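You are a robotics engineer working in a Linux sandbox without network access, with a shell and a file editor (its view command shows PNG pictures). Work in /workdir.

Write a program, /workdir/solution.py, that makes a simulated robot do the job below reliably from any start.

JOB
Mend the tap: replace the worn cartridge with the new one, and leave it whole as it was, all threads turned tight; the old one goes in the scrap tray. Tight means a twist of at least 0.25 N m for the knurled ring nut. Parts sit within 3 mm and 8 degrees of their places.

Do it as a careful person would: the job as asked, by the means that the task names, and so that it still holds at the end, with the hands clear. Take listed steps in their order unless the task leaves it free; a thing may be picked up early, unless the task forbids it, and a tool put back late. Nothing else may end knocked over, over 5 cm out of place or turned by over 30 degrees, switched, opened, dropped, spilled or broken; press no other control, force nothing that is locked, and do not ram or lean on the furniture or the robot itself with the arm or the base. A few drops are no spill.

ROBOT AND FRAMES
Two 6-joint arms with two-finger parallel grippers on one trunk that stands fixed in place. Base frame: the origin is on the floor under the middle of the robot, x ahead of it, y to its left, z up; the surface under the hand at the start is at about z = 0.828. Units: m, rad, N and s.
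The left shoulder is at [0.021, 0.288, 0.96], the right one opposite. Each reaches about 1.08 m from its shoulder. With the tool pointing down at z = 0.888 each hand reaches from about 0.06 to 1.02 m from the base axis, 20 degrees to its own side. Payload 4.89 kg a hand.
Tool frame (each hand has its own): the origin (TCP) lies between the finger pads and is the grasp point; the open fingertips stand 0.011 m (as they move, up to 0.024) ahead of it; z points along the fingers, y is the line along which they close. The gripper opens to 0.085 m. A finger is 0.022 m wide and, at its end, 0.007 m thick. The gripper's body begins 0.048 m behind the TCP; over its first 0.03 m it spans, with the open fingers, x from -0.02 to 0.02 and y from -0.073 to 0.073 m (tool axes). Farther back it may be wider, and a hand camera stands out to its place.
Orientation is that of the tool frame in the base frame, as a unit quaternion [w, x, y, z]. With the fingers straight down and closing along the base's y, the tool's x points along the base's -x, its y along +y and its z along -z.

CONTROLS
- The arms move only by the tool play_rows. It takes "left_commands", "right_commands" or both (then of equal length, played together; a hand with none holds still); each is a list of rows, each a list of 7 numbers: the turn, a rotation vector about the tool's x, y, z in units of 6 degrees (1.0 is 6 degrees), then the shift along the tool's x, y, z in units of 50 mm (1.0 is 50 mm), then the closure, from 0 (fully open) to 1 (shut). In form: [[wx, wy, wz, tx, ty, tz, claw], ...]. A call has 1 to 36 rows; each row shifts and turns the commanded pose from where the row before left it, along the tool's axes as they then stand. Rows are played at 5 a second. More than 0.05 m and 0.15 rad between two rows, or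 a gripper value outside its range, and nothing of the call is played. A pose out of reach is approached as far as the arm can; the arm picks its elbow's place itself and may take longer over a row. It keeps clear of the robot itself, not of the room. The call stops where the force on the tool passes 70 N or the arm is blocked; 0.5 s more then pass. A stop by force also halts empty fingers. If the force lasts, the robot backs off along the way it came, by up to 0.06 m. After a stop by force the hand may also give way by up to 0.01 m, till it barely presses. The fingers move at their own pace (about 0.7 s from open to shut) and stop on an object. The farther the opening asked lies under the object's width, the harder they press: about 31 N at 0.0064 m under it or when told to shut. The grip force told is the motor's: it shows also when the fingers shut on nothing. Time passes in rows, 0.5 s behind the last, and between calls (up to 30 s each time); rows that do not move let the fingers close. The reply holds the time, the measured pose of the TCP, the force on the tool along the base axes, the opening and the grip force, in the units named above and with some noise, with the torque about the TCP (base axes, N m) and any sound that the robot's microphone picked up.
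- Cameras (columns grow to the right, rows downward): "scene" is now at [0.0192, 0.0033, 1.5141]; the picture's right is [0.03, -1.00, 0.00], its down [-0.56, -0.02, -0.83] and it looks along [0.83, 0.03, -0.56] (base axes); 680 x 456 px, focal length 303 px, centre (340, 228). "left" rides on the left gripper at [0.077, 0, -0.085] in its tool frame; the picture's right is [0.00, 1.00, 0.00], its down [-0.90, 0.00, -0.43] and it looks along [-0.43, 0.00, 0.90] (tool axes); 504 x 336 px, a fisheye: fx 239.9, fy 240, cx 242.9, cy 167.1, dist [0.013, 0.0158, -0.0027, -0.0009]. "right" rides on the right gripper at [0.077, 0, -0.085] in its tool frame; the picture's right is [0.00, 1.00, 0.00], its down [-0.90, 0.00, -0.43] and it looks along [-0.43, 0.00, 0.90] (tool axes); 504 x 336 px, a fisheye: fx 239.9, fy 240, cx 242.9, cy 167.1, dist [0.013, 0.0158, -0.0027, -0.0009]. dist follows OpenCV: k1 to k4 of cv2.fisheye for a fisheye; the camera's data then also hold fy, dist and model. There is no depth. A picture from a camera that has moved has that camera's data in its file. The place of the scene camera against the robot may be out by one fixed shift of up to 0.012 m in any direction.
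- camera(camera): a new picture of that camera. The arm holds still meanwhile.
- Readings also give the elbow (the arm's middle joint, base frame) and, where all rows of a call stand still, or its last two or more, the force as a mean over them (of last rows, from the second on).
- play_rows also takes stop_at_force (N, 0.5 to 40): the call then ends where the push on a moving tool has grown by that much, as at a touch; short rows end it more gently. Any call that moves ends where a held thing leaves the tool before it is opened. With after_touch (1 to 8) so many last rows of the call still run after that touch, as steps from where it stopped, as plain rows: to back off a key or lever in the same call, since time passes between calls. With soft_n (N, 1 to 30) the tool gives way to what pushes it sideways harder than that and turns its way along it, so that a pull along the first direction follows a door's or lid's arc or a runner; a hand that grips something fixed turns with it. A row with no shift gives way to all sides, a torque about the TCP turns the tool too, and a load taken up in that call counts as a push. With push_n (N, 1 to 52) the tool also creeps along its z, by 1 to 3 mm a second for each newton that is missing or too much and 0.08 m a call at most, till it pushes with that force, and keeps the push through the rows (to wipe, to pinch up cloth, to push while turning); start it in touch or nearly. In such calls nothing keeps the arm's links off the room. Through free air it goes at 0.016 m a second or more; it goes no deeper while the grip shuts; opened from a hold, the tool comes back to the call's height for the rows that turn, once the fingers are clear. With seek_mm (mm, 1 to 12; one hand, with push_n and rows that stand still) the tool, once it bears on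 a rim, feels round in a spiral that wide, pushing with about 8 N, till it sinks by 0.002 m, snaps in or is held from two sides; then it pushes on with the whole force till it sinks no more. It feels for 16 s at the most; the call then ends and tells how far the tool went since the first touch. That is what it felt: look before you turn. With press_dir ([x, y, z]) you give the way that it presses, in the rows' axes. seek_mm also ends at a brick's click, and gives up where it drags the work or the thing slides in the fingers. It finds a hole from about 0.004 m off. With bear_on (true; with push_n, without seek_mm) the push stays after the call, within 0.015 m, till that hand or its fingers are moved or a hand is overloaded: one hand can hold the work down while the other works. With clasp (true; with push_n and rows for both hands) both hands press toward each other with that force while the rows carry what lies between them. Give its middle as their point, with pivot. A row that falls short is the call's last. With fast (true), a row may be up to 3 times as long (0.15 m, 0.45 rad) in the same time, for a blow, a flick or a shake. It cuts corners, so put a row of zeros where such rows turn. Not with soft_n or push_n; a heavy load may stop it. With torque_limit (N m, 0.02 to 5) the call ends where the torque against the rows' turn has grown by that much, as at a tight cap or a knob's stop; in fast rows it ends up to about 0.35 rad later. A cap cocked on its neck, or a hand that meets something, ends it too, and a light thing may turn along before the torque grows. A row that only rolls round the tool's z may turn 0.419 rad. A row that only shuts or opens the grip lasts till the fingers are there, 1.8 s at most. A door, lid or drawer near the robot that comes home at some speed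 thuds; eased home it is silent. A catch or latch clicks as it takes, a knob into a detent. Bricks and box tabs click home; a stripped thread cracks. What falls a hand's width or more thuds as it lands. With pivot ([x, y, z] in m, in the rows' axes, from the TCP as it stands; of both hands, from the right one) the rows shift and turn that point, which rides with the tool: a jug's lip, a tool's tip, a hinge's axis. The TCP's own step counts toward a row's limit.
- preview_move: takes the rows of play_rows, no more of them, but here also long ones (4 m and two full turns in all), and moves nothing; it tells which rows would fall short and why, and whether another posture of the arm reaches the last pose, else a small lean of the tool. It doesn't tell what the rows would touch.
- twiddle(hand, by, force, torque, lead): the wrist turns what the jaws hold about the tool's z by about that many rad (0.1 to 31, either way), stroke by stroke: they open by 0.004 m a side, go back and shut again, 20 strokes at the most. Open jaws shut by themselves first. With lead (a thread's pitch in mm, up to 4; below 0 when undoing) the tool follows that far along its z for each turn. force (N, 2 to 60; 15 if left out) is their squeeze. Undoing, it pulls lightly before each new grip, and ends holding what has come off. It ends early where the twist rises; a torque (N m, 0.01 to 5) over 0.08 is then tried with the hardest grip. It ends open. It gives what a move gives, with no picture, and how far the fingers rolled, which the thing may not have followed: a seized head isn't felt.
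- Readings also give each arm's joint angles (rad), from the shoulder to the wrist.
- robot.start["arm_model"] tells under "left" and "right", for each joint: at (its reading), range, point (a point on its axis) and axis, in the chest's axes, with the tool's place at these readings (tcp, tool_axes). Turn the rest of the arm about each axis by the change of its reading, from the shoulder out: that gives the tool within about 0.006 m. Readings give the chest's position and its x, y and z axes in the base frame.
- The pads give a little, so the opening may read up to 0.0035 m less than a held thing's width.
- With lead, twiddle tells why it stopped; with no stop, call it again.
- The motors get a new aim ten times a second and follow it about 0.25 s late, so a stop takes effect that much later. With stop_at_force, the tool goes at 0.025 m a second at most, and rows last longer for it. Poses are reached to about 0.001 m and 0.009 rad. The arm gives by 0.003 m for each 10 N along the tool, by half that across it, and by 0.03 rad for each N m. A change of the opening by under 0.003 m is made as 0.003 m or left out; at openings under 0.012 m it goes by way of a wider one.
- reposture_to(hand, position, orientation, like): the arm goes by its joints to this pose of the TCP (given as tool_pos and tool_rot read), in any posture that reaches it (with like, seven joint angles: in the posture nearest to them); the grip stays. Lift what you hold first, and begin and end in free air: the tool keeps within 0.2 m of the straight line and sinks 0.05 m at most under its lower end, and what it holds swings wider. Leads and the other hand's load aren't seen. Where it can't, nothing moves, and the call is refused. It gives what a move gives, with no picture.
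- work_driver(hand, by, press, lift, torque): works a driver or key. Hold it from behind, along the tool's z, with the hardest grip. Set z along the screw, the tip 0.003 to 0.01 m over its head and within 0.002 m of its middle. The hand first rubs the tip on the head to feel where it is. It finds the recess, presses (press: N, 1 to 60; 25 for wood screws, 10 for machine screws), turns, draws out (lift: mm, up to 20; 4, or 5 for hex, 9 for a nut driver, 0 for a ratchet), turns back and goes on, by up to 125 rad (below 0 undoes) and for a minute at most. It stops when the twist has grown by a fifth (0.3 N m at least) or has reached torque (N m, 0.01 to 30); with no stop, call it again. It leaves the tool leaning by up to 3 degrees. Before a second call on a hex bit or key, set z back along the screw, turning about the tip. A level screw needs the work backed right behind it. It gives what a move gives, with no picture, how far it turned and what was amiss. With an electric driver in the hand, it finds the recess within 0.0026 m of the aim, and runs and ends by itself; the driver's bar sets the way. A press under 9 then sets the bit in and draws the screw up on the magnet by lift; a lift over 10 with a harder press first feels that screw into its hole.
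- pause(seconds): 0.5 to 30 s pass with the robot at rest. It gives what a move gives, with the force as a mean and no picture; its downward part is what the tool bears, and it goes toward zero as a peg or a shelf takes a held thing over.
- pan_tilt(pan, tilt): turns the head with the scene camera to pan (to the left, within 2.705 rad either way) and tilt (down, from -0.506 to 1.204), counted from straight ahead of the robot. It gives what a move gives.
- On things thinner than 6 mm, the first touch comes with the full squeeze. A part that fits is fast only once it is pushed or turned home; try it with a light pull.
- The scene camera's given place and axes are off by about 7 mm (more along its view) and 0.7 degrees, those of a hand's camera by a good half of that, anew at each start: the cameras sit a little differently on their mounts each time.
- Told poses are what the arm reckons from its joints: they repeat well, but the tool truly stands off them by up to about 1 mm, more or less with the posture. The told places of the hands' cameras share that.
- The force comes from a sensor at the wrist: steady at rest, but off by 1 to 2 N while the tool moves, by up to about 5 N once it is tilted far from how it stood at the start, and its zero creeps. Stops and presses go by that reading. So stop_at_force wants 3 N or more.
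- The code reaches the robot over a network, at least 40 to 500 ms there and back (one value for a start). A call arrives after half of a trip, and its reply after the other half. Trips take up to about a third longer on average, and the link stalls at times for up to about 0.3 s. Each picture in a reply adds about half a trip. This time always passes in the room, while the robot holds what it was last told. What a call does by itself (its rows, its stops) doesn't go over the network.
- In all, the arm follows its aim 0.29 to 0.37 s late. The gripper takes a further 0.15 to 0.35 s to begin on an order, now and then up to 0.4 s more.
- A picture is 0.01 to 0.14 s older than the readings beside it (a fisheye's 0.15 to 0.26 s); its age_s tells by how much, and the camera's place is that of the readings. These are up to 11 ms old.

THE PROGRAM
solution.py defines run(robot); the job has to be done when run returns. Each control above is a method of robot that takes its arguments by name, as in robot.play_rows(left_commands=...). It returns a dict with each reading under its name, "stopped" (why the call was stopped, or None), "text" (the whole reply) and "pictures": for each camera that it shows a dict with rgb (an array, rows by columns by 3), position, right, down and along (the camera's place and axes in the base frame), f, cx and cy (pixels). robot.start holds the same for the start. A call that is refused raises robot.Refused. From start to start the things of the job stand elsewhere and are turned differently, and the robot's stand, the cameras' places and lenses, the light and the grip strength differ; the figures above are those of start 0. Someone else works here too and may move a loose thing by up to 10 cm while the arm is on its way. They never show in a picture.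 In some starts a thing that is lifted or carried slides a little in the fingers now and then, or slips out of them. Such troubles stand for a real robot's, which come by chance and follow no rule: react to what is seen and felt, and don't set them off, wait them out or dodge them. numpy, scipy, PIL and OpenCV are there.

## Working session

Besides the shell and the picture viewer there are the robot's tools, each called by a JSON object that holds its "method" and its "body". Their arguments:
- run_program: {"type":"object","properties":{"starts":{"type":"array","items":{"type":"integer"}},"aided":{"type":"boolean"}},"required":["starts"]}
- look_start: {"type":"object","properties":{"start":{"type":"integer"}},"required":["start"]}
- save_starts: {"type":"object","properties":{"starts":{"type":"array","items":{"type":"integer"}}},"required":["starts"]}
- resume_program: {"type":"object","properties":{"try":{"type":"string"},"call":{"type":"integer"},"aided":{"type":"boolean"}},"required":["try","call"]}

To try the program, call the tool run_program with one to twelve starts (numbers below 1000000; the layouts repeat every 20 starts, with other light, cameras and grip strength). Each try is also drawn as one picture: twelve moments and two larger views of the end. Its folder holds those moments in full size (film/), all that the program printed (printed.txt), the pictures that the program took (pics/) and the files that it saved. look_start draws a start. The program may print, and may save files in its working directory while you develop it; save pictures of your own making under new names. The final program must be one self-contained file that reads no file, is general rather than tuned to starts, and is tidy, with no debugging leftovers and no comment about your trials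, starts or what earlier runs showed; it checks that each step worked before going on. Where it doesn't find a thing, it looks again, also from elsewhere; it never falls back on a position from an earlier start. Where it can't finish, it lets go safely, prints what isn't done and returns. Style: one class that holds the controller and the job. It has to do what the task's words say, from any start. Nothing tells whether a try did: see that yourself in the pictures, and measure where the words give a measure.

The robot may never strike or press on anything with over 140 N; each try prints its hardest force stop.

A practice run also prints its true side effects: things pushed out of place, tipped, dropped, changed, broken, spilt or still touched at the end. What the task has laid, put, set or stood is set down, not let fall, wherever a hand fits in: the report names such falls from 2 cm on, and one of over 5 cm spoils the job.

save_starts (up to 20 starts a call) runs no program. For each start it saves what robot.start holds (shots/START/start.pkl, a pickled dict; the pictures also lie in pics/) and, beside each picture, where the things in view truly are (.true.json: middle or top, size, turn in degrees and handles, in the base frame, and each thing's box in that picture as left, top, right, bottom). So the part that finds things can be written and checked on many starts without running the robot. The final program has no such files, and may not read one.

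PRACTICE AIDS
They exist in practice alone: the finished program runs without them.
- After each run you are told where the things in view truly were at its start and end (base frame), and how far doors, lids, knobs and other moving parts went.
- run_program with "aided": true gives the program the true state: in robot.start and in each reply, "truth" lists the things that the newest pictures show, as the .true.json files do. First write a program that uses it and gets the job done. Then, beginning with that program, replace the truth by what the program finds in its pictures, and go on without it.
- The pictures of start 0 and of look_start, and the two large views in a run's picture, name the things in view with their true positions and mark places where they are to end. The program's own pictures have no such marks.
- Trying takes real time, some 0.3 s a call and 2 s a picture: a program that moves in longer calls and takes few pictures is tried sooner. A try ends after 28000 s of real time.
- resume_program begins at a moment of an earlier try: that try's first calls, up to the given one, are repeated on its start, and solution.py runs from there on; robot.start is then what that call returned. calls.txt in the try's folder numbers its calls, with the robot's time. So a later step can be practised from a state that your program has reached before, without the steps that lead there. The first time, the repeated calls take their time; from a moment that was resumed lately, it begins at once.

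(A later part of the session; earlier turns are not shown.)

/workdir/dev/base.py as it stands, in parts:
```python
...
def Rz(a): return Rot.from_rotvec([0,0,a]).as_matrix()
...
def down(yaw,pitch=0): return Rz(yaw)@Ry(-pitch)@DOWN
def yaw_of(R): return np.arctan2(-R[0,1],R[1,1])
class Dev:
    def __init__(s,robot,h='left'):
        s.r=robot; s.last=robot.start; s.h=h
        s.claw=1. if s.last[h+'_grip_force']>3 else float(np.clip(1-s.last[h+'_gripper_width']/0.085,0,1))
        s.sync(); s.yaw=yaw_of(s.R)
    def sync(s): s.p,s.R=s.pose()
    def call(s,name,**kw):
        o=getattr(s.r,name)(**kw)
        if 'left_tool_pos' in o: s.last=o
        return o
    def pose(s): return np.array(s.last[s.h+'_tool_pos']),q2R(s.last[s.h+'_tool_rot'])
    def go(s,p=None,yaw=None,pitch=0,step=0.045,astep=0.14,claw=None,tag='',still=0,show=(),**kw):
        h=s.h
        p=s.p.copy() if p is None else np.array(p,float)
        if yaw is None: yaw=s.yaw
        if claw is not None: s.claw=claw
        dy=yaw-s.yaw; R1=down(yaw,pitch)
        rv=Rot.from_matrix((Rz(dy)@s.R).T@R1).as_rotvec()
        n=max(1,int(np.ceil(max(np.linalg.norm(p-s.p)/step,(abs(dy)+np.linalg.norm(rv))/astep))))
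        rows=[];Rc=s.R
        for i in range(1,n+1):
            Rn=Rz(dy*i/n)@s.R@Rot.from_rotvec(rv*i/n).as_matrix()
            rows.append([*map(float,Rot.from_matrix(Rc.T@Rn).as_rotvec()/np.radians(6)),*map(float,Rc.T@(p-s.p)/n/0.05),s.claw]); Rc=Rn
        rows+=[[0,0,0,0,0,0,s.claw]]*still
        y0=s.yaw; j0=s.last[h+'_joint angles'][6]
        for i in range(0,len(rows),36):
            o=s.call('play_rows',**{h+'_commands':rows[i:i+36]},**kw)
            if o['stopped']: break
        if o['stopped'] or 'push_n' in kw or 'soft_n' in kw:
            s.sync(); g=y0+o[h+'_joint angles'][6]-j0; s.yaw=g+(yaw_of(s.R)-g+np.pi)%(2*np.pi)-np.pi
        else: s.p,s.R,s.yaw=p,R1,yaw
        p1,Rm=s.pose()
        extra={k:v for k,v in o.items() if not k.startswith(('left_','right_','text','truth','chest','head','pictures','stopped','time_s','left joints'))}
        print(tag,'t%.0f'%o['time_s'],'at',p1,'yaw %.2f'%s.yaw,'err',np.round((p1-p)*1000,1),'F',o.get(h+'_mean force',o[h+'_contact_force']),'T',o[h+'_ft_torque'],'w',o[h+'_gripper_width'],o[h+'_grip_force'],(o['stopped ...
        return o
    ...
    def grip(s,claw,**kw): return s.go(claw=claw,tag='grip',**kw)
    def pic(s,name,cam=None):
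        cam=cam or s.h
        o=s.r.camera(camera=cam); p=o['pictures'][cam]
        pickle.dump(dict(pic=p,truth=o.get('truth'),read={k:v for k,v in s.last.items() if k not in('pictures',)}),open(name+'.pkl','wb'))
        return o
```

```bash
cd /workdir; cut -c1-260 runs/008_start0/printed.txt | sed 's/ tilt 0//; s/err \[[^]]*\]//' | head -40
```

```text
 t236 at [ 0.6707 -0.0622  1.05  ] yaw -3.30  F [-0.4, 0.4, -0.8] T [-0.04, -0.06, 0.01] w 0.0496 30.7  
A .14 t247 at [ 0.6714 -0.0619  1.0496] yaw 2.20  F [0.0, 0.8, -0.7] T [-0.08, 0.0, 0.01] w 0.0496 31.1  
B .4 t251 at [ 0.6715 -0.0619  1.0515] yaw -3.30  F [0.0, 0.5, -0.8] T [-0.06, -0.02, 0.01] w 0.0496 30.9  
C .14 tl t261 at [ 0.6718 -0.0622  1.0511] yaw 2.20  F [-0.4, 0.3, -0.4] T [-0.04, -0.07, 0.02] w 0.0496 30.4  
back t265 at [ 0.6716 -0.0622  1.0516] yaw -3.30  F [-0.2, 0.4, -0.8] T [-0.06, -0.04, -0.01] w 0.0496 30.8  
D .14 10mm t276 at [ 0.6713 -0.0622  1.0637] yaw 2.20  F [0.0, 0.6, -0.9] T [-0.08, -0.02, 0.0] w 0.0496 30.3  
 t278 at [ 0.6714 -0.0625  0.9837] yaw 2.20  F [0.1, 0.7, 0.2] T [-0.09, -0.02, 0.01] w 0.0496 30.7   |nut [0.671, -0.062, 0.976] 50.0
 t279 at [ 0.6718 -0.0623  0.9735] yaw 2.20  F [-0.7, 0.8, 1.2] T [-0.07, -0.13, 0.0] w 0.0496 30.7 stopped in row 5 (left hand): the force on the tool changed by as much as was asked; the c  |nut [0.672, -0.062, 0.965] 50.0
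0 t282 at [ 0.6715 -0.0623  0.9731] yaw 0.85  F [-1.2, 1.3, 2.6] T [-0.22, -0.3, 0.05] w 0.0496 30.3   |nut [0.672, -0.062, 0.965] -28.0
0 t286 at [ 0.6717 -0.0618  0.973 ] yaw -0.50  F [-0.1, 0.9, 3.1] T [-0.09, -0.07, 0.04] w 0.0496 31.0   |nut [0.672, -0.062, 0.965] -105.0
0 t289 at [ 0.672  -0.0616  0.9726] yaw -1.84  F [2.8, 2.8, 3.3] T [-0.07, 0.01, 0.05] w 0.0496 30.5   |nut [0.672, -0.062, 0.964] 178.0
0 t292 at [ 0.6723 -0.062   0.9723] yaw -3.19  F [2.8, 0.0, 2.6] T [-0.03, -0.01, 0.05] w 0.0496 30.6   |nut [0.672, -0.062, 0.964] 101.0
grip t294 at [ 0.6709 -0.0619  0.9699] yaw -3.19  F [0.1, 0.5, -0.2] T [-0.04, 0.0, 0.0] w 0.0644 0.0  
 t298 at [ 0.6711 -0.0618  0.9704] yaw 2.20  F [-0.4, 0.2, 0.0] T [-0.02, -0.08, 0.02] w 0.0644 0.0  
grip t301 at [ 0.6717 -0.0618  0.971 ] yaw 2.20  F [-0.72, 2.43, 1.3] T [0.0, -0.03, -0.03] w 0.0488 30.6  
1 t304 at [ 0.672  -0.0618  0.9707] yaw 0.86  F [2.5, 3.5, 3.4] T [-0.06, 0.06, 0.04] w 0.0488 30.9   |nut [0.672, -0.062, 0.964] 24.0
1 t307 at [ 0.6723 -0.0621  0.9702] yaw -0.50  F [2.8, 0.1, 3.9] T [0.04, 0.01, 0.05] w 0.0488 30.6   |nut [0.672, -0.062, 0.964] -54.0
1 t310 at [ 0.6719 -0.0622  0.9699] yaw -1.85  F [1.6, 1.1, 3.5] T [-0.02, -0.3, 0.05] w 0.0488 30.9   |nut [0.672, -0.062, 0.963] -131.0
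1 t313 at [ 0.6715 -0.0619  0.9696] yaw -3.20  F [-1.0, 1.6, 4.6] T [-0.1, -0.1, 0.06] w 0.0488 29.8   |nut [0.672, -0.062, 0.963] 152.0
grip t316 at [ 0.6715 -0.062   0.9678] yaw -3.20  F [-0.3, 0.2, 0.3] T [-0.02, -0.05, 0.0] w 0.064 0.0  
 t320 at [ 0.6716 -0.0619  0.9678] yaw 2.20  F [-0.3, 0.2, 0.1] T [-0.01, -0.05, 0.02] w 0.064 0.0  
grip t322 at [ 0.6718 -0.0619  0.9693] yaw 2.20  F [1.4, 0.14, 2.64] T [-0.09, 0.1, 0.02] w 0.0488 30.7  
2 t325 at [ 0.6719 -0.0619  0.9692] yaw 0.85  F [2.6, 0.2, 4.8] T [-0.05, 0.0, 0.05] w 0.0488 30.6   |nut [0.672, -0.062, 0.963] 74.0
2 t328 at [ 0.6718 -0.062   0.9693] yaw 0.21  F [-1.1, 1.3, 1.2] T [-0.23, -0.16, -0.11] w 0.0488 30.0 stopped in row 6 (left hand): the torque grew by the amount asked; the commanded pose is n  |nut [0.672, -0.062, 0.962] 37.0
 t330 at [ 0.6718 -0.062   0.9693] yaw 0.18  F [-0.14, 0.46, 0.27] T [-0.08, -0.04, 0.05] w 0.0488 29.7   |nut [0.672, -0.062, 0.962] 36.0
 t331 at [ 0.6718 -0.062   0.9693] yaw 0.15  F [-0.63, 0.17, -0.04] T [-0.06, 0.01, 0.12] w 0.0488 30.1   |nut [0.672, -0.062, 0.962] 34.0
 t333 at [ 0.6718 -0.062   0.9693] yaw 0.12  F [-0.65, 0.59, 0.09] T [0.1, -0.27, 0.05] w 0.0488 30.2   |nut [0.672, -0.062, 0.962] 33.0
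 t335 at [ 0.6718 -0.062   0.9693] yaw 0.09  F [-0.53, 0.34, 0.0] T [-0.23, 0.08, 0.08] w 0.0488 30.6   |nut [0.672, -0.062, 0.962] 31.0
 t337 at [ 0.6718 -0.062   0.9693] yaw 0.06  F [-0.41, 0.31, -0.09] T [0.05, -0.01, 0.13] w 0.0488 29.7   |nut [0.672, -0.062, 0.962] 29.0
 t338 at [ 0.6718 -0.062   0.9693] yaw 0.03  F [-0.56, 0.32, -0.1] T [-0.28, -0.15, 0.0] w 0.0488 30.4   |nut [0.672, -0.062, 0.962] 27.0
 t340 at [ 0.6718 -0.062   0.9693] yaw 0.00  F [-0.56, 0.46, -0.05] T [-0.15, 0.08, 0.0] w 0.0488 29.5   |nut [0.672, -0.062, 0.962] 25.0
 t342 at [ 0.6719 -0.062   0.9693] yaw -0.03  F [-0.24, 0.49, -0.04] T [-0.47, -0.06, 0.0] w 0.0488 30.0   |nut [0.672, -0.062, 0.962] 24.0
 t344 at [ 0.6719 -0.062   0.9693] yaw -0.06  F [-0.35, 0.3, 0.16] T [0.44, -0.06, 0.04] w 0.0488 30.3   |nut [0.672, -0.062, 0.962] 22.0
 t345 at [ 0.6719 -0.062   0.9693] yaw -0.09  F [-0.31, 0.3, 0.18] T [-0.49, 0.14, 0.04] w 0.0488 29.7   |nut [0.672, -0.062, 0.962] 20.0
 t347 at [ 0.6719 -0.062   0.9693] yaw -0.12  F [-0.43, 0.67, 0.29] T [-0.7, 0.12, 0.06] w 0.0488 30.1   |nut [0.672, -0.062, 0.962] 18.0
 t349 at [ 0.672  -0.062   0.9693] yaw -0.15  F [-0.08, 0.48, 0.04] T [-0.55, 0.02, 0.0] w 0.0488 30.1   |nut [0.672, -0.062, 0.962] 16.0
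```

```bash
cd /workdir; python3 - <<'EOF'
s=open('dev/base.py').read()
s=s.replace("""        rows=[];Rc=s.R
""","""        rows=[];Rc=s.R;pc=s.p.copy()
""")
s=s.replace("""            rows.append([*map(float,Rot.from_matrix(Rc.T@Rn).as_rotvec()/np.radians(6)),*map(float,Rc.T@(p-s.p)/n/0.05),s.claw]); Rc=Rn
""","""            dp=s.p+(p-s.p)*i/n-pc
            if np.linalg.norm(dp)<0.00012: dp=dp*0
            rows.append([*map(float,Rot.from_matrix(Rc.T@Rn).as_rotvec()/np.radians(6)),*map(float,Rc.T@dp/0.05),s.claw]); Rc=Rn; pc=pc+dp
""")
s=s.replace("else: s.p,s.R,s.yaw=p,R1,yaw","else: s.p,s.R,s.yaw=pc,R1,yaw")
s=s.replace("""        if 'left_tool_pos' in o: s.last=o
""","""        if 'left_tool_pos' in o: s.last=o
        s.note(o)
""")
s=s.replace("""    def sync(s)""","""    known={}
    def note(s,o):
        for t in o.get('truth',[]):
            if 'centre' in t: Dev.known[t['name']]=t
    def sync(s)""")
s=s.replace("p=o['pictures'][cam]","p=o['pictures'][cam]; s.note(o)")
s=s.replace("s.sync(); s.yaw=yaw_of(s.R)","s.sync(); s.yaw=yaw_of(s.R); s.note(robot.start)")
s=s.replace("""return f"|{n} {t['centre']} {t['yaw']} tilt {t['tilt']}\"""","""return f"|{n} {t['centre']} {t['yaw']} t{t['tilt']}\"""")
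s=s.replace("'err',np.round((p1-p)*1000,1),","'e',*np.round((p1-p)*1000,1),").replace("(o['stopped'] or '')[:90]","(o['stopped'] or '').replace('stopped in ','')[:70]")
open('dev/base.py','w').write(s)
EOF
cat > dev/a1.py <<'EOF'
def wrap(a): return (a+np.pi)%(2*np.pi)-np.pi
def V(xy,z): return np.array([xy[0],xy[1],z])
def run(robot):
    L=Dev(robot,'left'); R=Dev(robot,'right'); K=Dev.known
    SH={'left':np.array([0.06,0.42]),'right':np.array([0.06,-0.42])}
    def near(xy,z,h='left'):
        rmax=np.hypot(np.sqrt(0.81**2-(z-0.718)**2)+0.1,0.127); v=np.array(xy[:2])-SH[h]; n=np.linalg.norm(v)
        return V(SH[h]+v*min(1,rmax/n),z)
    def tap():
        t=K['spare mixer tap']; y=np.radians(t['yaw']+90)
        return np.array(t['centre'][:2])+0.031*np.array([np.cos(y),np.sin(y)]),y
    def lim(d,xy):
        v=np.array(xy[:2])-SH[d.h]; r=np.linalg.norm(v)
        if d.h=='left': j1=-(np.arctan2(v[1],v[0])+np.arcsin(0.127/r))
        else: j1=np.arctan2(v[1],v[0])-np.arcsin(0.127/r)
        if d.h=='left': return -2.98-j1,2.98-j1
        return -2.98-j1,2.98-j1
    R.go([0.42,-0.50,1.15],0)
    A,ty=tap(); A=(A+np.array(K['cover dome']['centre'][:2]))/2
    lo,hi=lim(L,A); print('tap',A,ty,lo,hi)
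    for i,(dy,z,pt,off) in enumerate([(0,1.16,0,0),(hi-0.3,1.08,0,0),(1.1,1.08,0,0),(lo+0.4,1.08,0,0),(-1.4,1.08,0,0),(0,1.06,0.45,-0.05),(0,1.08,-0.35,-0.02),(ty,1.06,0,0)]):
        L.go(near(A+[off,0],z-pt*0.0) if pt>=0 else near(A+[off-0.06,0],z),dy,pitch=pt,still=2,tag='view'); L.pic('cal%d'%i)
    C=np.array(K['new cartridge']['centre'][:2])
    L.go(V(C+[-0.02,0.07],1.10),0,still=2); L.pic('tray0')
    t=K.get('tap parts tray',{'centre':[C[0],C[1]+0.09],'yaw':-90}); Pc=np.array(t['centre'][:2]); Rt=Rz(np.radians(t['yaw']+90))[:2,:2]
    C=np.array(K['new cartridge']['centre'][:2]); cl=Rt.T@(C-Pc); print('cart in tray',cl)
    py=np.radians(t['yaw']+90)
    spots={'lever':Pc+Rt@[0.045,0.085],'dome':Pc+Rt@[-0.05,0.015],'nut':Pc+Rt@[0.05,0.005]}
    pyaw={'lever':py,'dome':py-np.pi/2,'nut':py-np.pi/2}
    names={'lever':'tap lever','dome':'cover dome','nut':'knurled ring nut'}
    def park(n,zt):
        S=(names[n],)
        L.go(V(spots[n],1.05),pyaw[n],show=S); L.go(V(spots[n],zt+0.012),show=S,still=2); L.pic(n+'_over')
        L.go(V(spots[n],zt-0.01),step=0.005,stop_at_force=3,show=S)
        L.grip(1-(L.last['left_gripper_width']+0.014)/0.085,show=S); L.sync()
        L.go(V(spots[n],0.93),pyaw[n],still=2,show=S); L.pic(n+'_parked'); L.go(V(spots[n],1.05))
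    def fetch(n,zt,w):
        S=(names[n],)
        L.go(V(spots[n],1.05),pyaw[n],claw=1-(w+0.016)/0.085); L.go(V(spots[n],0.93),still=2); L.pic(n+'_fetch')
        t=K[names[n]]; xy=np.array(t['centre'][:2]); y=pyaw[n]
        if n=='lever': y=np.radians(t['yaw']+90); xy=xy+0.0325*np.array([np.cos(y),np.sin(y)])
        if np.linalg.norm(xy-spots[n])<0.0012: xy=spots[n]
        L.go(V(xy,zt),y,step=0.02); L.grip(1,show=S); L.pic(n+'_held0'); L.go(V(xy,zt+0.02),step=0.01,show=S); L.go(V(xy,1.05),show=S)
    # lever
    A2,ty=tap()
    if np.linalg.norm(A2-A)>0.002: print('TAP MOVED',A2-A); A=A2
    L.go(near(A,1.06),ty,claw=0.25); L.go(V(A,1.04)); L.go(V(A,1.006),step=0.02); L.grip(1,show=('lever',)); L.pic('lever_grip')
    L.go(V(A,1.04),step=0.01,show=('lever',),still=2); L.pic('lever_up'); park('lever',0.857)
    L.go(near(A,1.05),ty,claw=0.1); L.go(V(A,1.025),still=2); L.pic('s_dome')
    L.go(V(A,0.972),step=0.02); L.grip(1,show=('dome',)); L.pic('dome_grip'); L.go(V(A,1.035),step=0.01,show=('dome',),still=2); L.pic('dome_up'); park('dome',0.856)
    L.go(near(A,1.05),ty,claw=0.22); L.go(V(A,1.025),still=2); L.pic('s_nut')
    L.go(V(A,1.025),lo,astep=0.4,still=2); L.pic('s_nut2')
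    z=0.9735; tot=0
    while tot<3.3*6.283:
        L.go(V(A,z),lo,step=0.02,astep=0.4,claw=0.22); L.grip(1)
        a=min(hi-lo,3.3*6.283-tot+0.001); z+=a/6.283*0.0015; tot+=a
        o=L.go(V(A,z),lo+a,astep=0.2,show=('nut','mixer tap')); L.grip(0.22)
    L.go(V(A,0.980),ty,astep=0.4); L.grip(1,show=('nut',)); L.pic('nut_grip'); L.go(V(A,0.99),step=0.005,stop_at_force=6,show=('nut',)); L.go(V(A,1.035),step=0.01,show=('nut',),still=2); L.pic('nut_up'); park('nut',0.8545)
    L.go(near(A,1.05),ty,claw=0.4); L.go(V(A,1.025),still=2); L.pic('s_old')
    L.go(V(C+[-0.05,0.1],1.10),0)
    # old cartridge
    Sx=np.array(K.get('scrap tray',{'centre':[A[0],A[1]-0.23]})['centre'][:2])
    R.go(V(Sx-[0.05,0],1.10),0,still=2); R.pic('r_scrap0')
    for i,(dy,pt) in enumerate([(-1.2,0),(2.4,0),(0.6,0.4)]):
        R.go(near(A,1.05,'right'),dy,pitch=pt,still=2); R.pic('rcal%d'%i)
    ry=0.7; rp=0.25
    R.go(V(A,1.03),ry,pitch=rp,claw=0.45,still=2); R.pic('r_old')
    G=V(A,0.974)-down(ry,rp)[:,2]*0.0195
    R.go(G,pitch=rp,step=0.02); R.grip(1,pitch=rp,show=('worn',)); R.pic('old_grip')
    R.go(G+[0,0,0.05],pitch=rp,step=0.01,show=('worn',),still=2); R.pic('old_up')
    Sx=np.array(K['scrap tray']['centre'][:2]); o=G[:2]-A
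    R.go(V(Sx+o,G[2]+0.05),pitch=rp,show=('worn','scrap'),still=2); R.pic('old_over')
    Sx=np.array(K['scrap tray']['centre'][:2])
    R.go(V(Sx+o,G[2]-0.08),pitch=rp); R.go(V(Sx+o,G[2]-0.11),pitch=rp,step=0.005,stop_at_force=3,show=('worn',)); R.grip(0.45,pitch=rp,show=('worn',))
    R.go(V(Sx+o,0.98),pitch=rp,still=2); R.pic('old_done'); R.go([0.42,-0.50,1.15],0)
    L.go(near(A,1.05),ty,claw=0.5); L.go(V(A,1.0),still=2); L.pic('s_empty'); L.go(V(A,1.0),ty-2,still=2); L.pic('s_empty2'); L.go(V(A,1.04),ty)
    # new cartridge
    C=np.array(K['new cartridge']['centre'][:2])
    L.go(V(C,1.04),0); L.go(V(C,0.96),still=2); L.pic('new0')
    for k in range(3):
        t=K['new cartridge']; cy=np.radians(t['yaw']+90); C=np.array(t['centre'][:2])+0.0015*np.array([np.cos(cy),np.sin(cy)])
        l2,h2=lim(L,C); g=wrap(cy-(l2+h2)/2)+(l2+h2)/2; rel=0
        if g>h2: rel=-np.pi/2
        if g<l2: rel=np.pi/2
        L.go(V(C,0.95),g+rel,astep=0.3 if k else 0.14,still=2,claw=0.65); L.pic('new1_%d'%k)
        if np.linalg.norm(np.array(K['new cartridge']['centre'][:2])-t['centre'][:2])<0.001: break
        print('CART MOVED')
    L.go(V(C,0.9095),step=0.02); L.grip(1,show=('new',)); L.pic('new_held0'); L.go(V(C,0.93),step=0.01,show=('new',)); L.go(V(C,1.052),show=('new',))
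    L.go(V(A,1.052),ty+rel,show=('new',),still=2); L.pic('new_held1')
    L.go(V(A,1.0055-0.004),step=0.003,stop_at_force=6,show=('new',)); L.pic('new_in')
    if L.pose()[0][2]>1.0075:
        L.go(still=8,push_n=8,seek_mm=3,show=('new',)); L.go(V(L.p,1.0055-0.004),step=0.003,stop_at_force=6,show=('new',))
    L.grip(0.65,show=('new',)); L.sync(); L.go(V(A,1.03),ty,step=0.02,still=2,show=('new',)); L.pic('s_new'); L.go(near(A,1.05))
    # nut
    fetch('nut',0.8555,0.049)
    L.go(V(A,1.035),ty,show=('nut',),still=2); L.pic('nut_held1'); L.go(V(A,1.035),hi,astep=0.3)
    L.go(V(A,1.01),step=0.01,stop_at_force=5); L.go(V(A,0.975),step=0.003,stop_at_force=4,show=('nut',))
    done=False
    for st in range(6):
        o=L.go(yaw=lo,astep=0.16,push_n=3,torque_limit=0.15,show=('nut','mixer tap'),tag='screw')
        if o['stopped']: done=True; break
        L.grip(0.22); L.sync(); L.go(V(A,0.9745),hi,astep=0.4); L.grip(1)
    L.grip(0.22); L.sync(); L.go(V(A,0.9735),ty+0.8,astep=0.4); L.grip(1)
    for k in range(25):
        o=L.go(yaw=L.yaw-0.03,still=2,show=('nut','mixer tap'),tag='tight')
        if o['left_ft_torque'][2]>0.45: break
    L.grip(0.22,show=('nut',)); L.sync(); L.go(V(A,1.025),ty,step=0.02,still=2); L.pic('s_nutnew'); L.go(near(A,1.05))
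    fetch('dome',0.856,0.056)
    L.go(V(A,1.035),ty,show=('dome',),still=2); L.pic('dome_held1'); L.go(V(A,0.968),step=0.003,stop_at_force=6,show=('dome',))
    L.grip(0.1); L.sync(); L.go(V(A,1.025),ty,step=0.02,still=2,show=('dome',)); L.pic('s_domenew'); L.go(near(A,1.05))
    fetch('lever',0.857,0.042)
    L.go(V(A,1.04),ty,show=('lever',),still=2); L.pic('lever_held1'); L.go(V(A,1.002),step=0.003,stop_at_force=8,show=('lever',))
    L.grip(0.2); L.sync(); L.go(near(A,1.06),ty,step=0.02,still=2,show=('lever',)); L.pic('s_end'); L.go([0.45,0.3,1.2],0)
EOF
cat dev/base.py dev/a1.py > solution.py
```

```text
(no output)
```

{"method": "run_program", "body": {"starts": [0], "aided": true}}

```text
start 0: the program ran to its end; ended at 457 s after 208 calls; force stops 0; side effects: none; picture: runs/009_start0/film.png
truly, at the start (base frame, m): spare mixer tap middle [0.641, -0.061, 0.895], turned -92.0 degrees; new cartridge middle [0.626, 0.15, 0.868], turned 168.0 degrees; cover dome middle [0.672, -0.062, 0.964], turned -92.0 degrees; tap lever middle [0.639, -0.061, 0.999], turned -92.0 degrees; scrap tray top [0.573, -0.257, 0.832], turned -104.0 degrees; scrap tray middle [0.573, -0.257, 0.843], turned -104.0 degrees; rechargeable battery middle [0.78, -0.25, 0.853], turned -80.0 degrees
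truly, at the end (base frame, m): spare mixer tap middle [0.641, -0.061, 0.895], turned -92.0 degrees; cover dome middle [0.672, -0.062, 0.965], turned -92.0 degrees; tap lever middle [0.639, -0.06, 1.0], turned -94.0 degrees; worn cartridge middle [0.571, -0.257, 0.868], turned -92.0 degrees; scrap tray top [0.573, -0.257, 0.832], turned -104.0 degrees; tap parts tray middle [0.621, 0.234, 0.834], turned -82.0 degrees; scrap tray middle [0.573, -0.257, 0.843], turned -104.0 degrees
truly, parts that move: scent diffuser lid turns from 0 (shut) to 110 (open) degrees: -0 at the start, -0 to -0 on the way, -0 at the end; battery tester test button slides from 0 (shut) to 3 (open) mm: -0 at the start, -0 to -0 on the way, -0 at the end; scent diffuser mist button slides from 0 (shut) to 3 (open) mm: -0 at the start, -0 to -0 on the way, -0 at the end; top centre bench drawer slides from 0 (shut) to 380 (open) mm: 0 at the start, 0 to 0 on the way, 0 at the end; wax warmer heat dial turns from 0 (shut) to 180 (open) degrees: 0 at the start, 0 to 0 on the way, 0 at the end; middle centre bench drawer slides from 0 (shut) to 380 (open) mm: 0 at the start, 0 to 0 on the way, 0 at the end; top right bench drawer slides from 0 (shut) to 380 (open) mm: 0 at the start, 0 to 0 on the way, 0 at the end
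 e 0.2 -0.1 -0.7 F [-0.4, 0.4, -0.4] T [-0.03, -0.06, 0.01] w 0.056 30.5   |cover dome [0.57, 0.242, 1.042] -172.0 t0
 t415 at [ 0.6717 -0.0619  1.0346] yaw -0.03 e -0.3 0.1 -0.4 F [-0.13, 0.18, 0.23] T [-0.08, -0.06, 0.02] w 0.056 30.5   |dome [0.671, -0.062, 1.027] -92.0 t1
 t421 at [ 0.6724 -0.062   0.9726] yaw -0.04 e 0.4 0.0 4.6 F [-0.1, 0.8, 1.1] T [-0.08, -0.08, 0.01] w 0.056 30.4 row 23 (left hand): the force on the tool changed by as much as was as  |dome [0.672, -0.062, 0.965] -92.0 t1
grip t423 at [ 0.6723 -0.062   0.9727] yaw -0.04 e -0.1 0.0 0.1 F [-0.7, 0.7, 0.7] T [-0.09, -0.1, 0.01] w 0.0771 0.1  
 t426 at [ 0.6712 -0.0624  1.0245] yaw -0.03 e -0.8 -0.4 -0.5 F [-0.43, 0.44, 0.18] T [-0.04, -0.01, -0.01] w 0.0771 0.1   |dome [0.672, -0.062, 0.965] -92.0 t0
 t428 at [ 0.6713 -0.0623  1.0491] yaw -0.03 e -0.7 -0.3 -0.9 F [-0.3, 0.3, -0.5] T [-0.02, -0.06, 0.01] w 0.0771 0.0  
 t430 at [0.652  0.3245 1.0495] yaw 0.14 e -1.7 0.1 -0.5 F [-0.1, 0.4, 0.1] T [-0.02, -0.05, 0.0] w 0.058 0.0  
 t433 at [0.6518 0.3239 0.9295] yaw 0.14 e -1.9 -0.5 -0.5 F [0.01, 0.76, -0.12] T [-0.09, -0.11, 0.01] w 0.058 0.1  
 t435 at [0.6526 0.3238 0.8571] yaw 0.14 e -1.1 -0.6 0.1 F [0.0, 0.4, 0.1] T [-0.03, -0.03, 0.01] w 0.058 0.0  
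grip t438 at [0.6525 0.3238 0.8573] yaw 0.14 e -1.2 -0.6 0.3 F [-0.24, 0.61, 0.4] T [-0.04, -0.06, 0.0] w 0.0416 31.2   |tap lever [0.622, 0.32, 0.849] -82.0 t0
 t440 at [0.652  0.3238 0.8765] yaw 0.14 e -1.7 -0.6 -0.5 F [-0.3, 0.3, -1.4] T [-0.03, -0.07, -0.01] w 0.0416 31.0   |tap lever [0.622, 0.32, 0.869] -82.0 t0
 t442 at [0.6517 0.3238 1.0493] yaw 0.14 e -2.0 -0.6 -0.7 F [-0.4, 0.0, -1.2] T [0.01, -0.09, -0.01] w 0.0416 30.9   |tap lever [0.621, 0.32, 1.042] -82.0 t0
 t446 at [ 0.6712 -0.0629  1.0395] yaw -0.03 e -0.8 -0.9 -0.5 F [-0.2, 0.08, -0.55] T [-0.09, 0.01, 0.01] w 0.0416 31.0   |lever [0.641, -0.062, 1.032] -92.0 t0
 t449 at [ 0.6707 -0.0621  1.0205] yaw -0.03 e -1.3 -0.1 18.5 F [-3.4, 0.9, -1.9] T [-0.06, 0.0, -0.01] w 0.0416 30.4 row 10 (left hand): the force on the tool changed by as much as was as  |lever [0.64, -0.061, 1.013] -92.0 t1
grip t451 at [ 0.6716 -0.0622  1.0214] yaw -0.03 e 0.9 -0.1 0.9 F [0.0, 0.3, -0.3] T [-0.03, -0.01, 0.0] w 0.0684 0.0  
 t453 at [ 0.6717 -0.0622  1.06  ] yaw -0.03 e -0.3 -0.2 0.0 F [-0.35, 0.7, 0.23] T [-0.05, -0.03, -0.01] w 0.0684 0.0   |lever [0.639, -0.06, 1.0] -94.0 t0
 t457 at [0.449  0.299  1.1997] yaw 0.00 e -1.0 -1.0 -0.3 F [0.2, 0.6, 0.2] T [-0.05, 0.03, 0.01] w 0.0684 0.1
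```

```bash
cd /workdir; grep -E '\||MOVED' runs/009_start0/printed.txt | sed -E 's/ e [-0-9. ]+F/ F/; s/T \[[^,]*,[^,]*, ([^]]*)\]/Tz \1/; s/\(left hand\): //; s/the force on the tool changed by as much as was as/F/; s/\|mixer tap.*//; s/ +/ /g' | tail -62 | head -52 | cut -c1-190
```

```text
 t63 at [0.6543 0.3245 0.8576] yaw 0.14 F [-0.1, 0.2, 0.8] Tz 0.02 w 0.0416 30.5 row 5 Fk |tap lever [0.622, 0.32, 0.849] -83.0 t0
grip t65 at [0.6544 0.3244 0.8577] yaw 0.14 F [-0.2, 0.2, 0.5] Tz 0.01 w 0.0557 0.0 |tap lever [0.622, 0.32, 0.849] -82.0 t0
 t67 at [0.6534 0.3242 0.9296] yaw 0.14 F [-0.63, 0.31, 0.1] Tz 0.0 w 0.0557 0.0 |tap lever [0.622, 0.32, 0.849] -82.0 t0
grip t79 at [ 0.672 -0.0618 0.9722] yaw -0.03 F [-0.12, 1.06, 1.58] Tz 0.0 w 0.056 30.6 |dome [0.672, -0.062, 0.964] -92.0 t0
 t83 at [ 0.6718 -0.0626 1.0346] yaw -0.03 F [-0.36, 0.37, -0.6] Tz -0.01 w 0.056 30.7 {'heard': 'pop'} |dome [0.671, -0.063, 1.026] -92.0 t0
 t86 at [0.569 0.2417 1.0493] yaw -1.43 F [-0.2, 0.3, -0.1] Tz -0.01 w 0.056 30.6 |cover dome [0.569, 0.242, 1.041] -173.0 t0
 t89 at [0.5697 0.2413 0.8671] yaw -1.43 F [0.39, 0.17, -0.47] Tz 0.01 w 0.056 31.1 |cover dome [0.57, 0.241, 0.859] -173.0 t0
 t92 at [0.5697 0.2409 0.8561] yaw -1.43 F [-0.4, 0.5, 0.9] Tz 0.01 w 0.056 31.1 row 5 Fk |cover dome [0.57, 0.241, 0.847] -173.0 t0
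grip t94 at [0.5697 0.241 0.8561] yaw -1.43 F [-0.1, 0.6, 0.3] Tz 0.01 w 0.0699 0.0 |cover dome [0.57, 0.241, 0.847] -173.0 t0
 t95 at [0.5694 0.2425 0.9299] yaw -1.43 F [-0.91, 0.33, 0.01] Tz 0.0 w 0.0699 0.0 |cover dome [0.57, 0.241, 0.847] -173.0 t0
 t119 at [ 0.6719 -0.0616 0.9745] yaw 2.48 F [0.0, -2.5, 0.0] Tz -0.03 w 0.0492 30.5 |nut [0.672, -0.062, 0.962] -111.0 t0 
 t134 at [ 0.6717 -0.0618 0.9759] yaw 2.48 F [0.2, 0.3, 3.5] Tz -0.04 w 0.0488 30.9 |nut [0.672, -0.062, 0.964] -129.0 t0 
 t150 at [ 0.6717 -0.0617 0.9766] yaw 2.48 F [-0.5, 0.6, 0.0] Tz -0.03 w 0.0492 30.5 |nut [0.672, -0.062, 0.965] -148.0 t0 
 t162 at [ 0.6717 -0.0617 0.9767] yaw -0.63 F [-0.1, 0.3, 0.1] Tz 0.01 w 0.0496 31.1 |nut [0.672, -0.062, 0.966] 16.0 t0 
grip t168 at [ 0.6717 -0.0619 0.978 ] yaw -0.03 F [-0.08, 0.3, -0.08] Tz 0.01 w 0.0492 30.8 |nut [0.672, -0.062, 0.965] 16.0 t0
 t170 at [ 0.6718 -0.0619 0.9879] yaw -0.03 F [-0.4, 0.5, -1.0] Tz -0.01 w 0.0492 30.5 |nut [0.672, -0.062, 0.975] 16.0 t0
 t173 at [ 0.6718 -0.0614 1.0329] yaw -0.03 F [-0.27, 0.56, -0.49] Tz 0.0 w 0.0492 30.1 |nut [0.672, -0.061, 1.021] 16.0 t0
 t176 at [0.6724 0.2469 1.0484] yaw -1.43 F [-0.1, 0.3, -0.5] Tz 0.02 w 0.0492 31.1 |knurled ring nut [0.672, 0.247, 1.036] -64.0 t0
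 t179 at [0.6719 0.2461 0.8646] yaw -1.43 F [0.28, 0.29, -0.65] Tz 0.03 w 0.0492 31.1 |knurled ring nut [0.672, 0.246, 0.852] -64.0 t0
 t182 at [0.6724 0.2461 0.8531] yaw -1.44 F [-0.2, 0.6, 0.9] Tz 0.01 w 0.0492 30.2 row 5 Fk |knurled ring nut [0.672, 0.246, 0.841] -64.0 t0
grip t183 at [0.6723 0.2461 0.8532] yaw -1.44 F [-0.18, 0.61, 0.41] Tz 0.01 w 0.0633 0.0 |knurled ring nut [0.672, 0.246, 0.84] -64.0 t0
 t185 at [0.6694 0.2459 0.9296] yaw -1.43 F [-0.72, 0.41, 0.34] Tz -0.01 w 0.0636 0.1 |knurled ring nut [0.672, 0.246, 0.84] -64.0 t0
grip t222 at [ 0.6682 -0.0645 0.9933] yaw 0.70 F [0.59, 0.53, 0.02] Tz 0.01 w 0.0228 30.6 {"right joints allow a turn about the tool's z of": [3.316, -2.618]} |worn [0.67, -0.062, 0.964] -92
 t225 at [ 0.6682 -0.0645 1.0435] yaw 0.70 F [0.55, 0.3, -1.19] Tz -0.02 w 0.0228 31.5 {"right joints allow a turn about the tool's z of": [3.316, -2.618]} |worn [0.67, -0.062, 1.014] -92.0 
 t228 at [ 0.5684 -0.2596 1.0434] yaw 0.70 F [-0.01, 0.24, -1.25] Tz -0.02 w 0.0228 30.6 {"right joints allow a turn about the tool's z of": [3.665, -2.269]} |worn [0.57, -0.257, 1.014] -92.
 t233 at [ 0.5693 -0.2591 0.8973] yaw 0.70 F [1.2, 0.3, 0.9] Tz 0.05 w 0.0228 30.5 row 6 (right hand): F {"right joints allow a turn about the tool's z of": [3.665, -2.269]} |worn [0.571, -0
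grip t235 at [ 0.5693 -0.2589 0.8973] yaw 0.70 F [0.8, 0.7, -0.3] Tz 0.01 w 0.0467 0.1 {"right joints allow a turn about the tool's z of": [3.665, -2.269]} |worn [0.571, -0.257, 0.868] -92.0
grip t268 at [0.6254 0.1492 0.9092] yaw -1.78 F [-0.25, 0.52, 0.51] Tz 0.01 w 0.012 31.4 |new [0.625, 0.15, 0.868] 168.0 t0
 t270 at [0.6249 0.1493 0.9296] yaw -1.78 F [-0.2, 0.5, -0.8] Tz 0.0 w 0.012 31.3 |new [0.625, 0.15, 0.889] 168.0 t0
 t272 at [0.6246 0.1492 1.0515] yaw -1.78 F [-0.2, 0.3, -1.0] Tz -0.01 w 0.012 30.5 |new [0.625, 0.15, 1.01] 168.0 t0
 t276 at [ 0.6702 -0.0624 1.0515] yaw -0.03 F [-0.13, 0.53, -0.28] Tz 0.0 w 0.012 30.9 |new [0.669, -0.062, 1.01] -92.0 t0
 t282 at [ 0.6708 -0.062 1.0053] yaw -0.04 F [-0.4, 0.5, 1.3] Tz 0.01 w 0.012 31.0 row 17 F |new [0.67, -0.062, 0.964] -92.0 t0
grip t284 at [ 0.6708 -0.062 1.0053] yaw -0.04 F [-0.3, 0.6, 0.4] Tz 0.0 w 0.03 0.1 |new [0.67, -0.062, 0.964] -92.0 t0
 t286 at [ 0.6717 -0.0619 1.0298] yaw -0.03 F [-0.38, 0.75, -0.17] Tz -0.01 w 0.03 0.0 |new [0.67, -0.062, 0.964] -92.0 t0
grip t299 at [0.6706 0.2457 0.8566] yaw -1.43 F [-0.36, 0.5, 0.47] Tz 0.02 w 0.0492 30.5 |knurled ring nut [0.671, 0.246, 0.84] -63.0 t0
 t301 at [0.6703 0.2458 0.8757] yaw -1.43 F [-0.5, 0.5, -0.5] Tz -0.01 w 0.0492 30.5 |knurled ring nut [0.67, 0.246, 0.859] -63.0 t0
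 t303 at [0.6688 0.2457 1.0502] yaw -1.43 F [-0.2, 0.4, -0.5] Tz 0.0 w 0.0492 30.6 |knurled ring nut [0.669, 0.245, 1.034] -63.0 t0
 t306 at [ 0.6706 -0.0618 1.0348] yaw -0.03 F [-0.28, -0.06, -0.32] Tz 0.02 w 0.0492 30.7 |nut [0.671, -0.062, 1.018] 16.0 t0
 t316 at [ 0.6717 -0.0618 0.982 ] yaw 2.48 F [-0.3, 0.3, 0.9] Tz 0.01 w 0.0492 30.3 row 12 F |nut [0.672, -0.062, 0.965] 161.0 t0
screw t325 at [ 0.6716 -0.0619 0.9809] yaw -3.48 F [0.2, 0.6, 0.6] Tz 0.06 w 0.0492 29.9 |nut [0.672, -0.062, 0.964] -180.0 t0 
screw t344 at [ 0.6713 -0.0618 0.9743] yaw -3.49 F [0.4, 0.2, 2.7] Tz 0.06 w 0.0492 30.6 |nut [0.672, -0.062, 0.963] -161.0 t0 
screw t363 at [ 0.6719 -0.0619 0.9726] yaw -3.48 F [0.3, -0.7, 0.5] Tz 0.05 w 0.0496 31.4 |nut [0.672, -0.062, 0.961] -142.0 t0 
screw t374 at [ 0.6717 -0.0622 0.973 ] yaw 1.35 F [-0.2, 0.4, 0.5] Tz -0.12 w 0.0488 29.9 row 9 the torque grew by the amount asked; the commanded |nut [0.672, -0.062, 0.961] 147.0 t0 
tight t382 at [ 0.6718 -0.0618 0.9742] yaw 0.74 F [-0.06, 0.47, 0.11] Tz 0.23 w 0.0496 30.1 |nut [0.672, -0.062, 0.961] 147.0 t0 
tight t384 at [ 0.6718 -0.0618 0.9741] yaw 0.71 F [-0.27, 0.41, -0.06] Tz 0.19 w 0.0492 30.9 |nut [0.672, -0.062, 0.961] 147.0 t0 
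tight t385 at [ 0.6719 -0.0618 0.9741] yaw 0.68 F [-0.4, 0.49, -0.04] Tz 0.11 w 0.0492 29.8 |nut [0.672, -0.062, 0.961] 147.0 t0 
tight t387 at [ 0.6719 -0.0618 0.974 ] yaw 0.65 F [-0.32, 0.63, 0.16] Tz 0.06 w 0.0492 29.4 |nut [0.672, -0.062, 0.961] 147.0 t0 
tight t389 at [ 0.6719 -0.0618 0.974 ] yaw 0.62 F [-0.39, 0.4, 0.55] Tz 0.12 w 0.0488 28.6 |nut [0.672, -0.062, 0.961] 147.0 t0 
tight t390 at [ 0.672 -0.0617 0.974 ] yaw 0.59 F [-0.2, 0.55, 0.41] Tz 0.49 w 0.0488 28.5 |nut [0.672, -0.062, 0.961] 146.0 t0 
grip t392 at [ 0.672 -0.0617 0.974 ] yaw 0.59 F [-0.28, 0.57, 0.05] Tz 0.0 w 0.0659 0.1 |nut [0.672, -0.062, 0.961] 146.0 t0
grip t407 at [0.5694 0.2408 0.8554] yaw -1.43 F [-0.55, 0.2, 0.76] Tz 0.02 w 0.056 30.7 |cover dome [0.569, 0.241, 0.848] -172.0 t0
 t409 at [0.5686 0.2409 0.8746] yaw -1.43 F [-0.4, 0.4, -0.6] Tz 0.0 w 0.056 30.6 |cover dome [0.569, 0.241, 0.867] -172.0 t0
```

View /workdir/runs/009_start0/film.png

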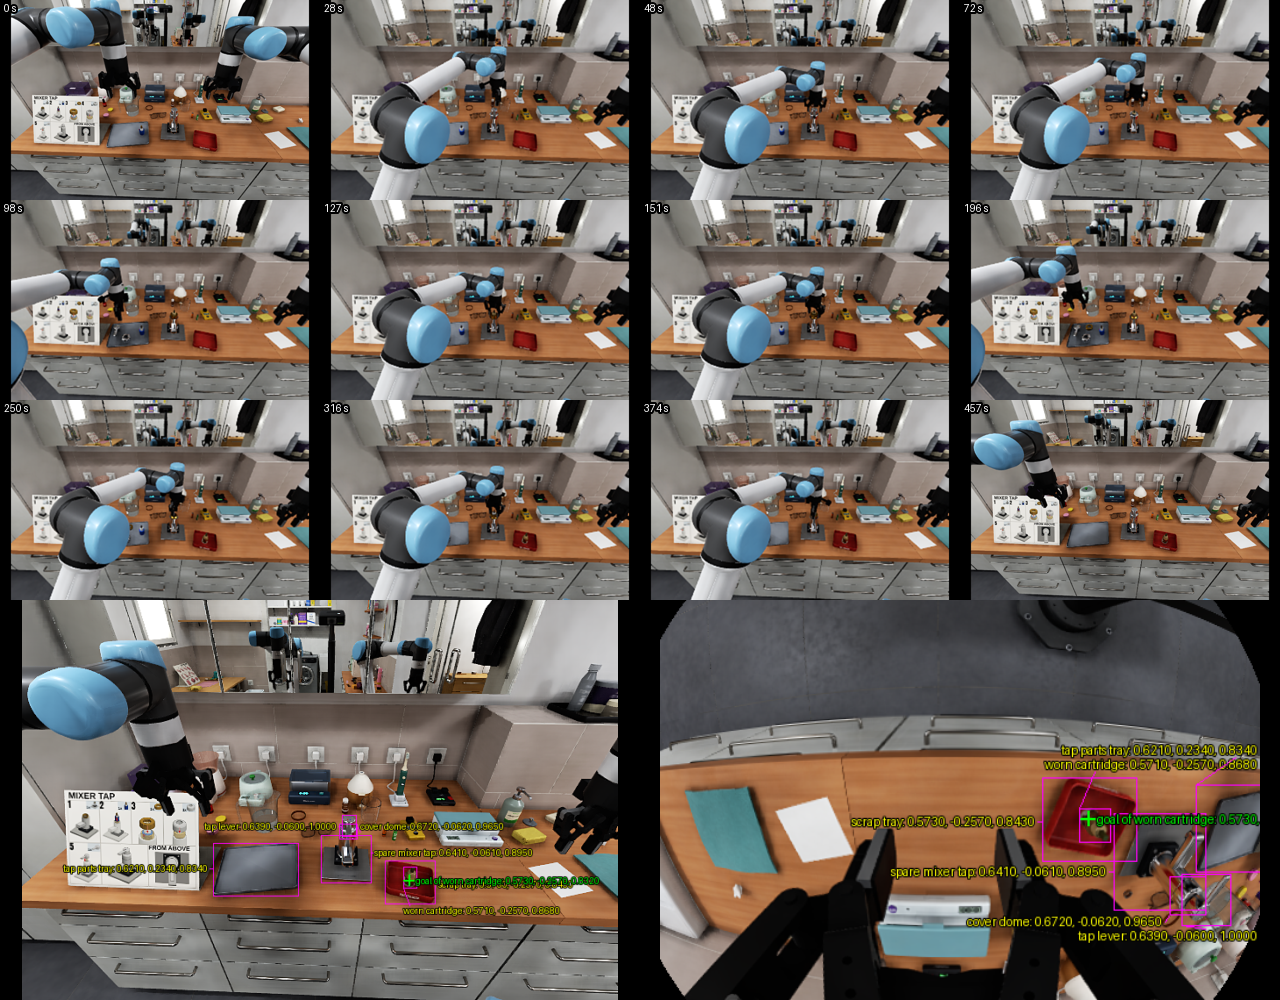

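```bash
cd /workdir; grep -n heard runs/009_start0/printed.txt | cut -c1-200; awk '$2>360 && $2<395' runs/009_start0/calls.txt | head -8; tail -22 runs/009_start0/calls.txt | tr '\n' ';'
cat > dev/e8.py <<'EOF'
def run(robot):
    d=Dev(robot); d.yaw=2.48+((d.yaw-2.48+np.pi)%6.2832-np.pi); d.R=down(d.yaw)
    def log(o): 
        t=[t for t in o['truth'] if 'nut' in t['name']][0]; u=[t for t in o['truth'] if 'mixer' in t['name']][0]
        print('LOG yaw %.3f meas %.3f'%(d.yaw,yaw_of(d.pose()[1])),'nut',t['yaw'],'tap',u['yaw'],'T',o['left_ft_torque'],'F',o['left_contact_force'],o['left_gripper_width'],o['left_grip_force'],o.get('heard',''))
    log(d.go(yaw=1.9))
    for k in range(26):
        o=d.go(yaw=d.yaw-0.03,still=2); log(o)
    for k in range(3): log(d.go(still=2))
    for k in range(14):
        o=d.go(yaw=d.yaw+0.03,still=2); log(o)
EOF
cat dev/base.py dev/e8.py > solution.py
```

```text
17: t54 at [ 0.6718 -0.0623  1.0404] yaw -0.03 e -0.2 -0.3 0.4 F [-0.28, 0.6, -0.97] T [-0.08, -0.06, -0.02] w 0.0416 30.6  {'heard': 'pop'} |lever [0.639, -0.061, 1.032] -92.0 t0
28: t83 at [ 0.6718 -0.0626  1.0346] yaw -0.03 e -0.2 -0.6 -0.4 F [-0.36, 0.37, -0.6] T [-0.05, -0.06, -0.01] w 0.056 30.7  {'heard': 'pop'} |dome [0.671, -0.063, 1.026] -92.0 t0
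160 361.2 s play_rows
161 362.8 s play_rows
162 364.8 s play_rows
163 368.9 s play_rows
164 371.3 s play_rows
165 374.1 s play_rows
166 376.1 s play_rows
167 377.6 s play_rows
187 414.9 s play_rows;188 415.4 s camera;189 421.4 s play_rows;190 423.4 s play_rows;191 425.5 s play_rows;192 426.0 s camera;193 427.5 s play_rows;194 430.4 s play_rows;195 432.6 s play_rows;196 433.0 s camera;197 435.1 s play_rows;198 437.9 s play_rows;199 438.4 s camera;200 440.3 s play_rows;201 442.3 s play_rows;202 445.6 s play_rows;203 446.0 s camera;204 449.1 s play_rows;205 451.1 s play_rows;206 453.1 s play_rows;207 453.5 s camera;208 456.9 s play_rows;
```

{"method": "resume_program", "body": {"try": "runs/009_start0", "call": 164, "aided": true}}

```text
start 0: the program crashed; ended at 375 s after 1 calls; force stops 0; side effects: mx nut is still touched; picture: runs/010_start0/film.png
truly, at the start (base frame, m): spare mixer tap middle [0.641, -0.061, 0.895], turned -92.0 degrees; new cartridge middle [0.626, 0.15, 0.868], turned 168.0 degrees; cover dome middle [0.672, -0.062, 0.964], turned -92.0 degrees; tap lever middle [0.639, -0.061, 0.999], turned -92.0 degrees; scrap tray top [0.573, -0.257, 0.832], turned -104.0 degrees; scrap tray middle [0.573, -0.257, 0.843], turned -104.0 degrees; rechargeable battery middle [0.78, -0.25, 0.853], turned -80.0 degrees
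truly, at the end (base frame, m): spare mixer tap middle [0.641, -0.061, 0.895], turned -92.0 degrees; new cartridge middle [0.67, -0.062, 0.964], turned -92.0 degrees; knurled ring nut middle [0.672, -0.062, 0.961], turned -176.0 degrees; cover dome middle [0.57, 0.241, 0.847], turned -173.0 degrees; tap lever middle [0.622, 0.32, 0.849], turned -82.0 degrees; worn cartridge middle [0.571, -0.257, 0.868], turned -92.0 degrees; scrap tray top [0.573, -0.257, 0.832], turned -104.0 degrees; silver ring middle [0.78, -0.09, 0.832], turned -90.0 degrees; reading glasses middle [0.81, 0.05, 0.849], turned -78.0 degrees; rechargeable battery middle [0.8, -0.215, 0.853], turned -80.0 degrees; rechargeable battery middle [0.78, -0.25, 0.853], turned -80.0 degrees; scrap tray middle [0.573, -0.257, 0.843], turned -104.0 degrees; rinsing cup middle [0.9, -0.17, 0.874], turned -90.0 degrees; scent oil bottle cap middle [0.95, -0.07, 0.893], turned -80.0 degrees; scent oil bottle middle [0.95, -0.07, 0.861], turned -80.0 degrees; tap parts tray middle [0.621, 0.234, 0.834], turned -82.0 degrees
truly, parts that move: scent diffuser lid turns from 0 (shut) to 110 (open) degrees: -0 at the start, -0 to -0 on the way, -0 at the end; top centre bench drawer slides from 0 (shut) to 380 (open) mm: 0 at the start, 0 to 0 on the way, 0 at the end; wax warmer heat dial turns from 0 (shut) to 180 (open) degrees: 0 at the start, 0 to 0 on the way, 0 at the end; middle centre bench drawer slides from 0 (shut) to 380 (open) mm: 0 at the start, 0 to 0 on the way, 0 at the end; top right bench drawer slides from 0 (shut) to 380 (open) mm: 0 at the start, 0 to 0 on the way, 0 at the end; ultraviolet box lid turns from 0 (shut) to 100 (open) degrees: -0 at the start, -0 to -0 on the way, -0 at the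 end
 t374 at [ 0.672  -0.0619  0.9735] yaw 1.90 e 0.0 -0.1 -0.2 F [-0.4, 0.4, 0.0] T [-0.13, -0.19, 0.03] w 0.0496 30.6  
Traceback (most recent call last):
  File "solution.py", line 66, in run
    log(d.go(yaw=1.9))
    ~~~^^^^^^^^^^^^^^^
  File "solution.py", line 64, in log
    t=[t for t in o['truth'] if 'nut' in t['name']][0]; u=[t for t in o['truth'] if 'mixer' in t['name']][0]
      ~~~~~~~~~~~~~~~~~~~~~~~~~~~~~~~~~~~~~~~~~~~~~^^^
IndexError: list index out of range
```

```bash
cd /workdir; grep LOG runs/010_start0/printed.txt
```

```text
(no output)
```

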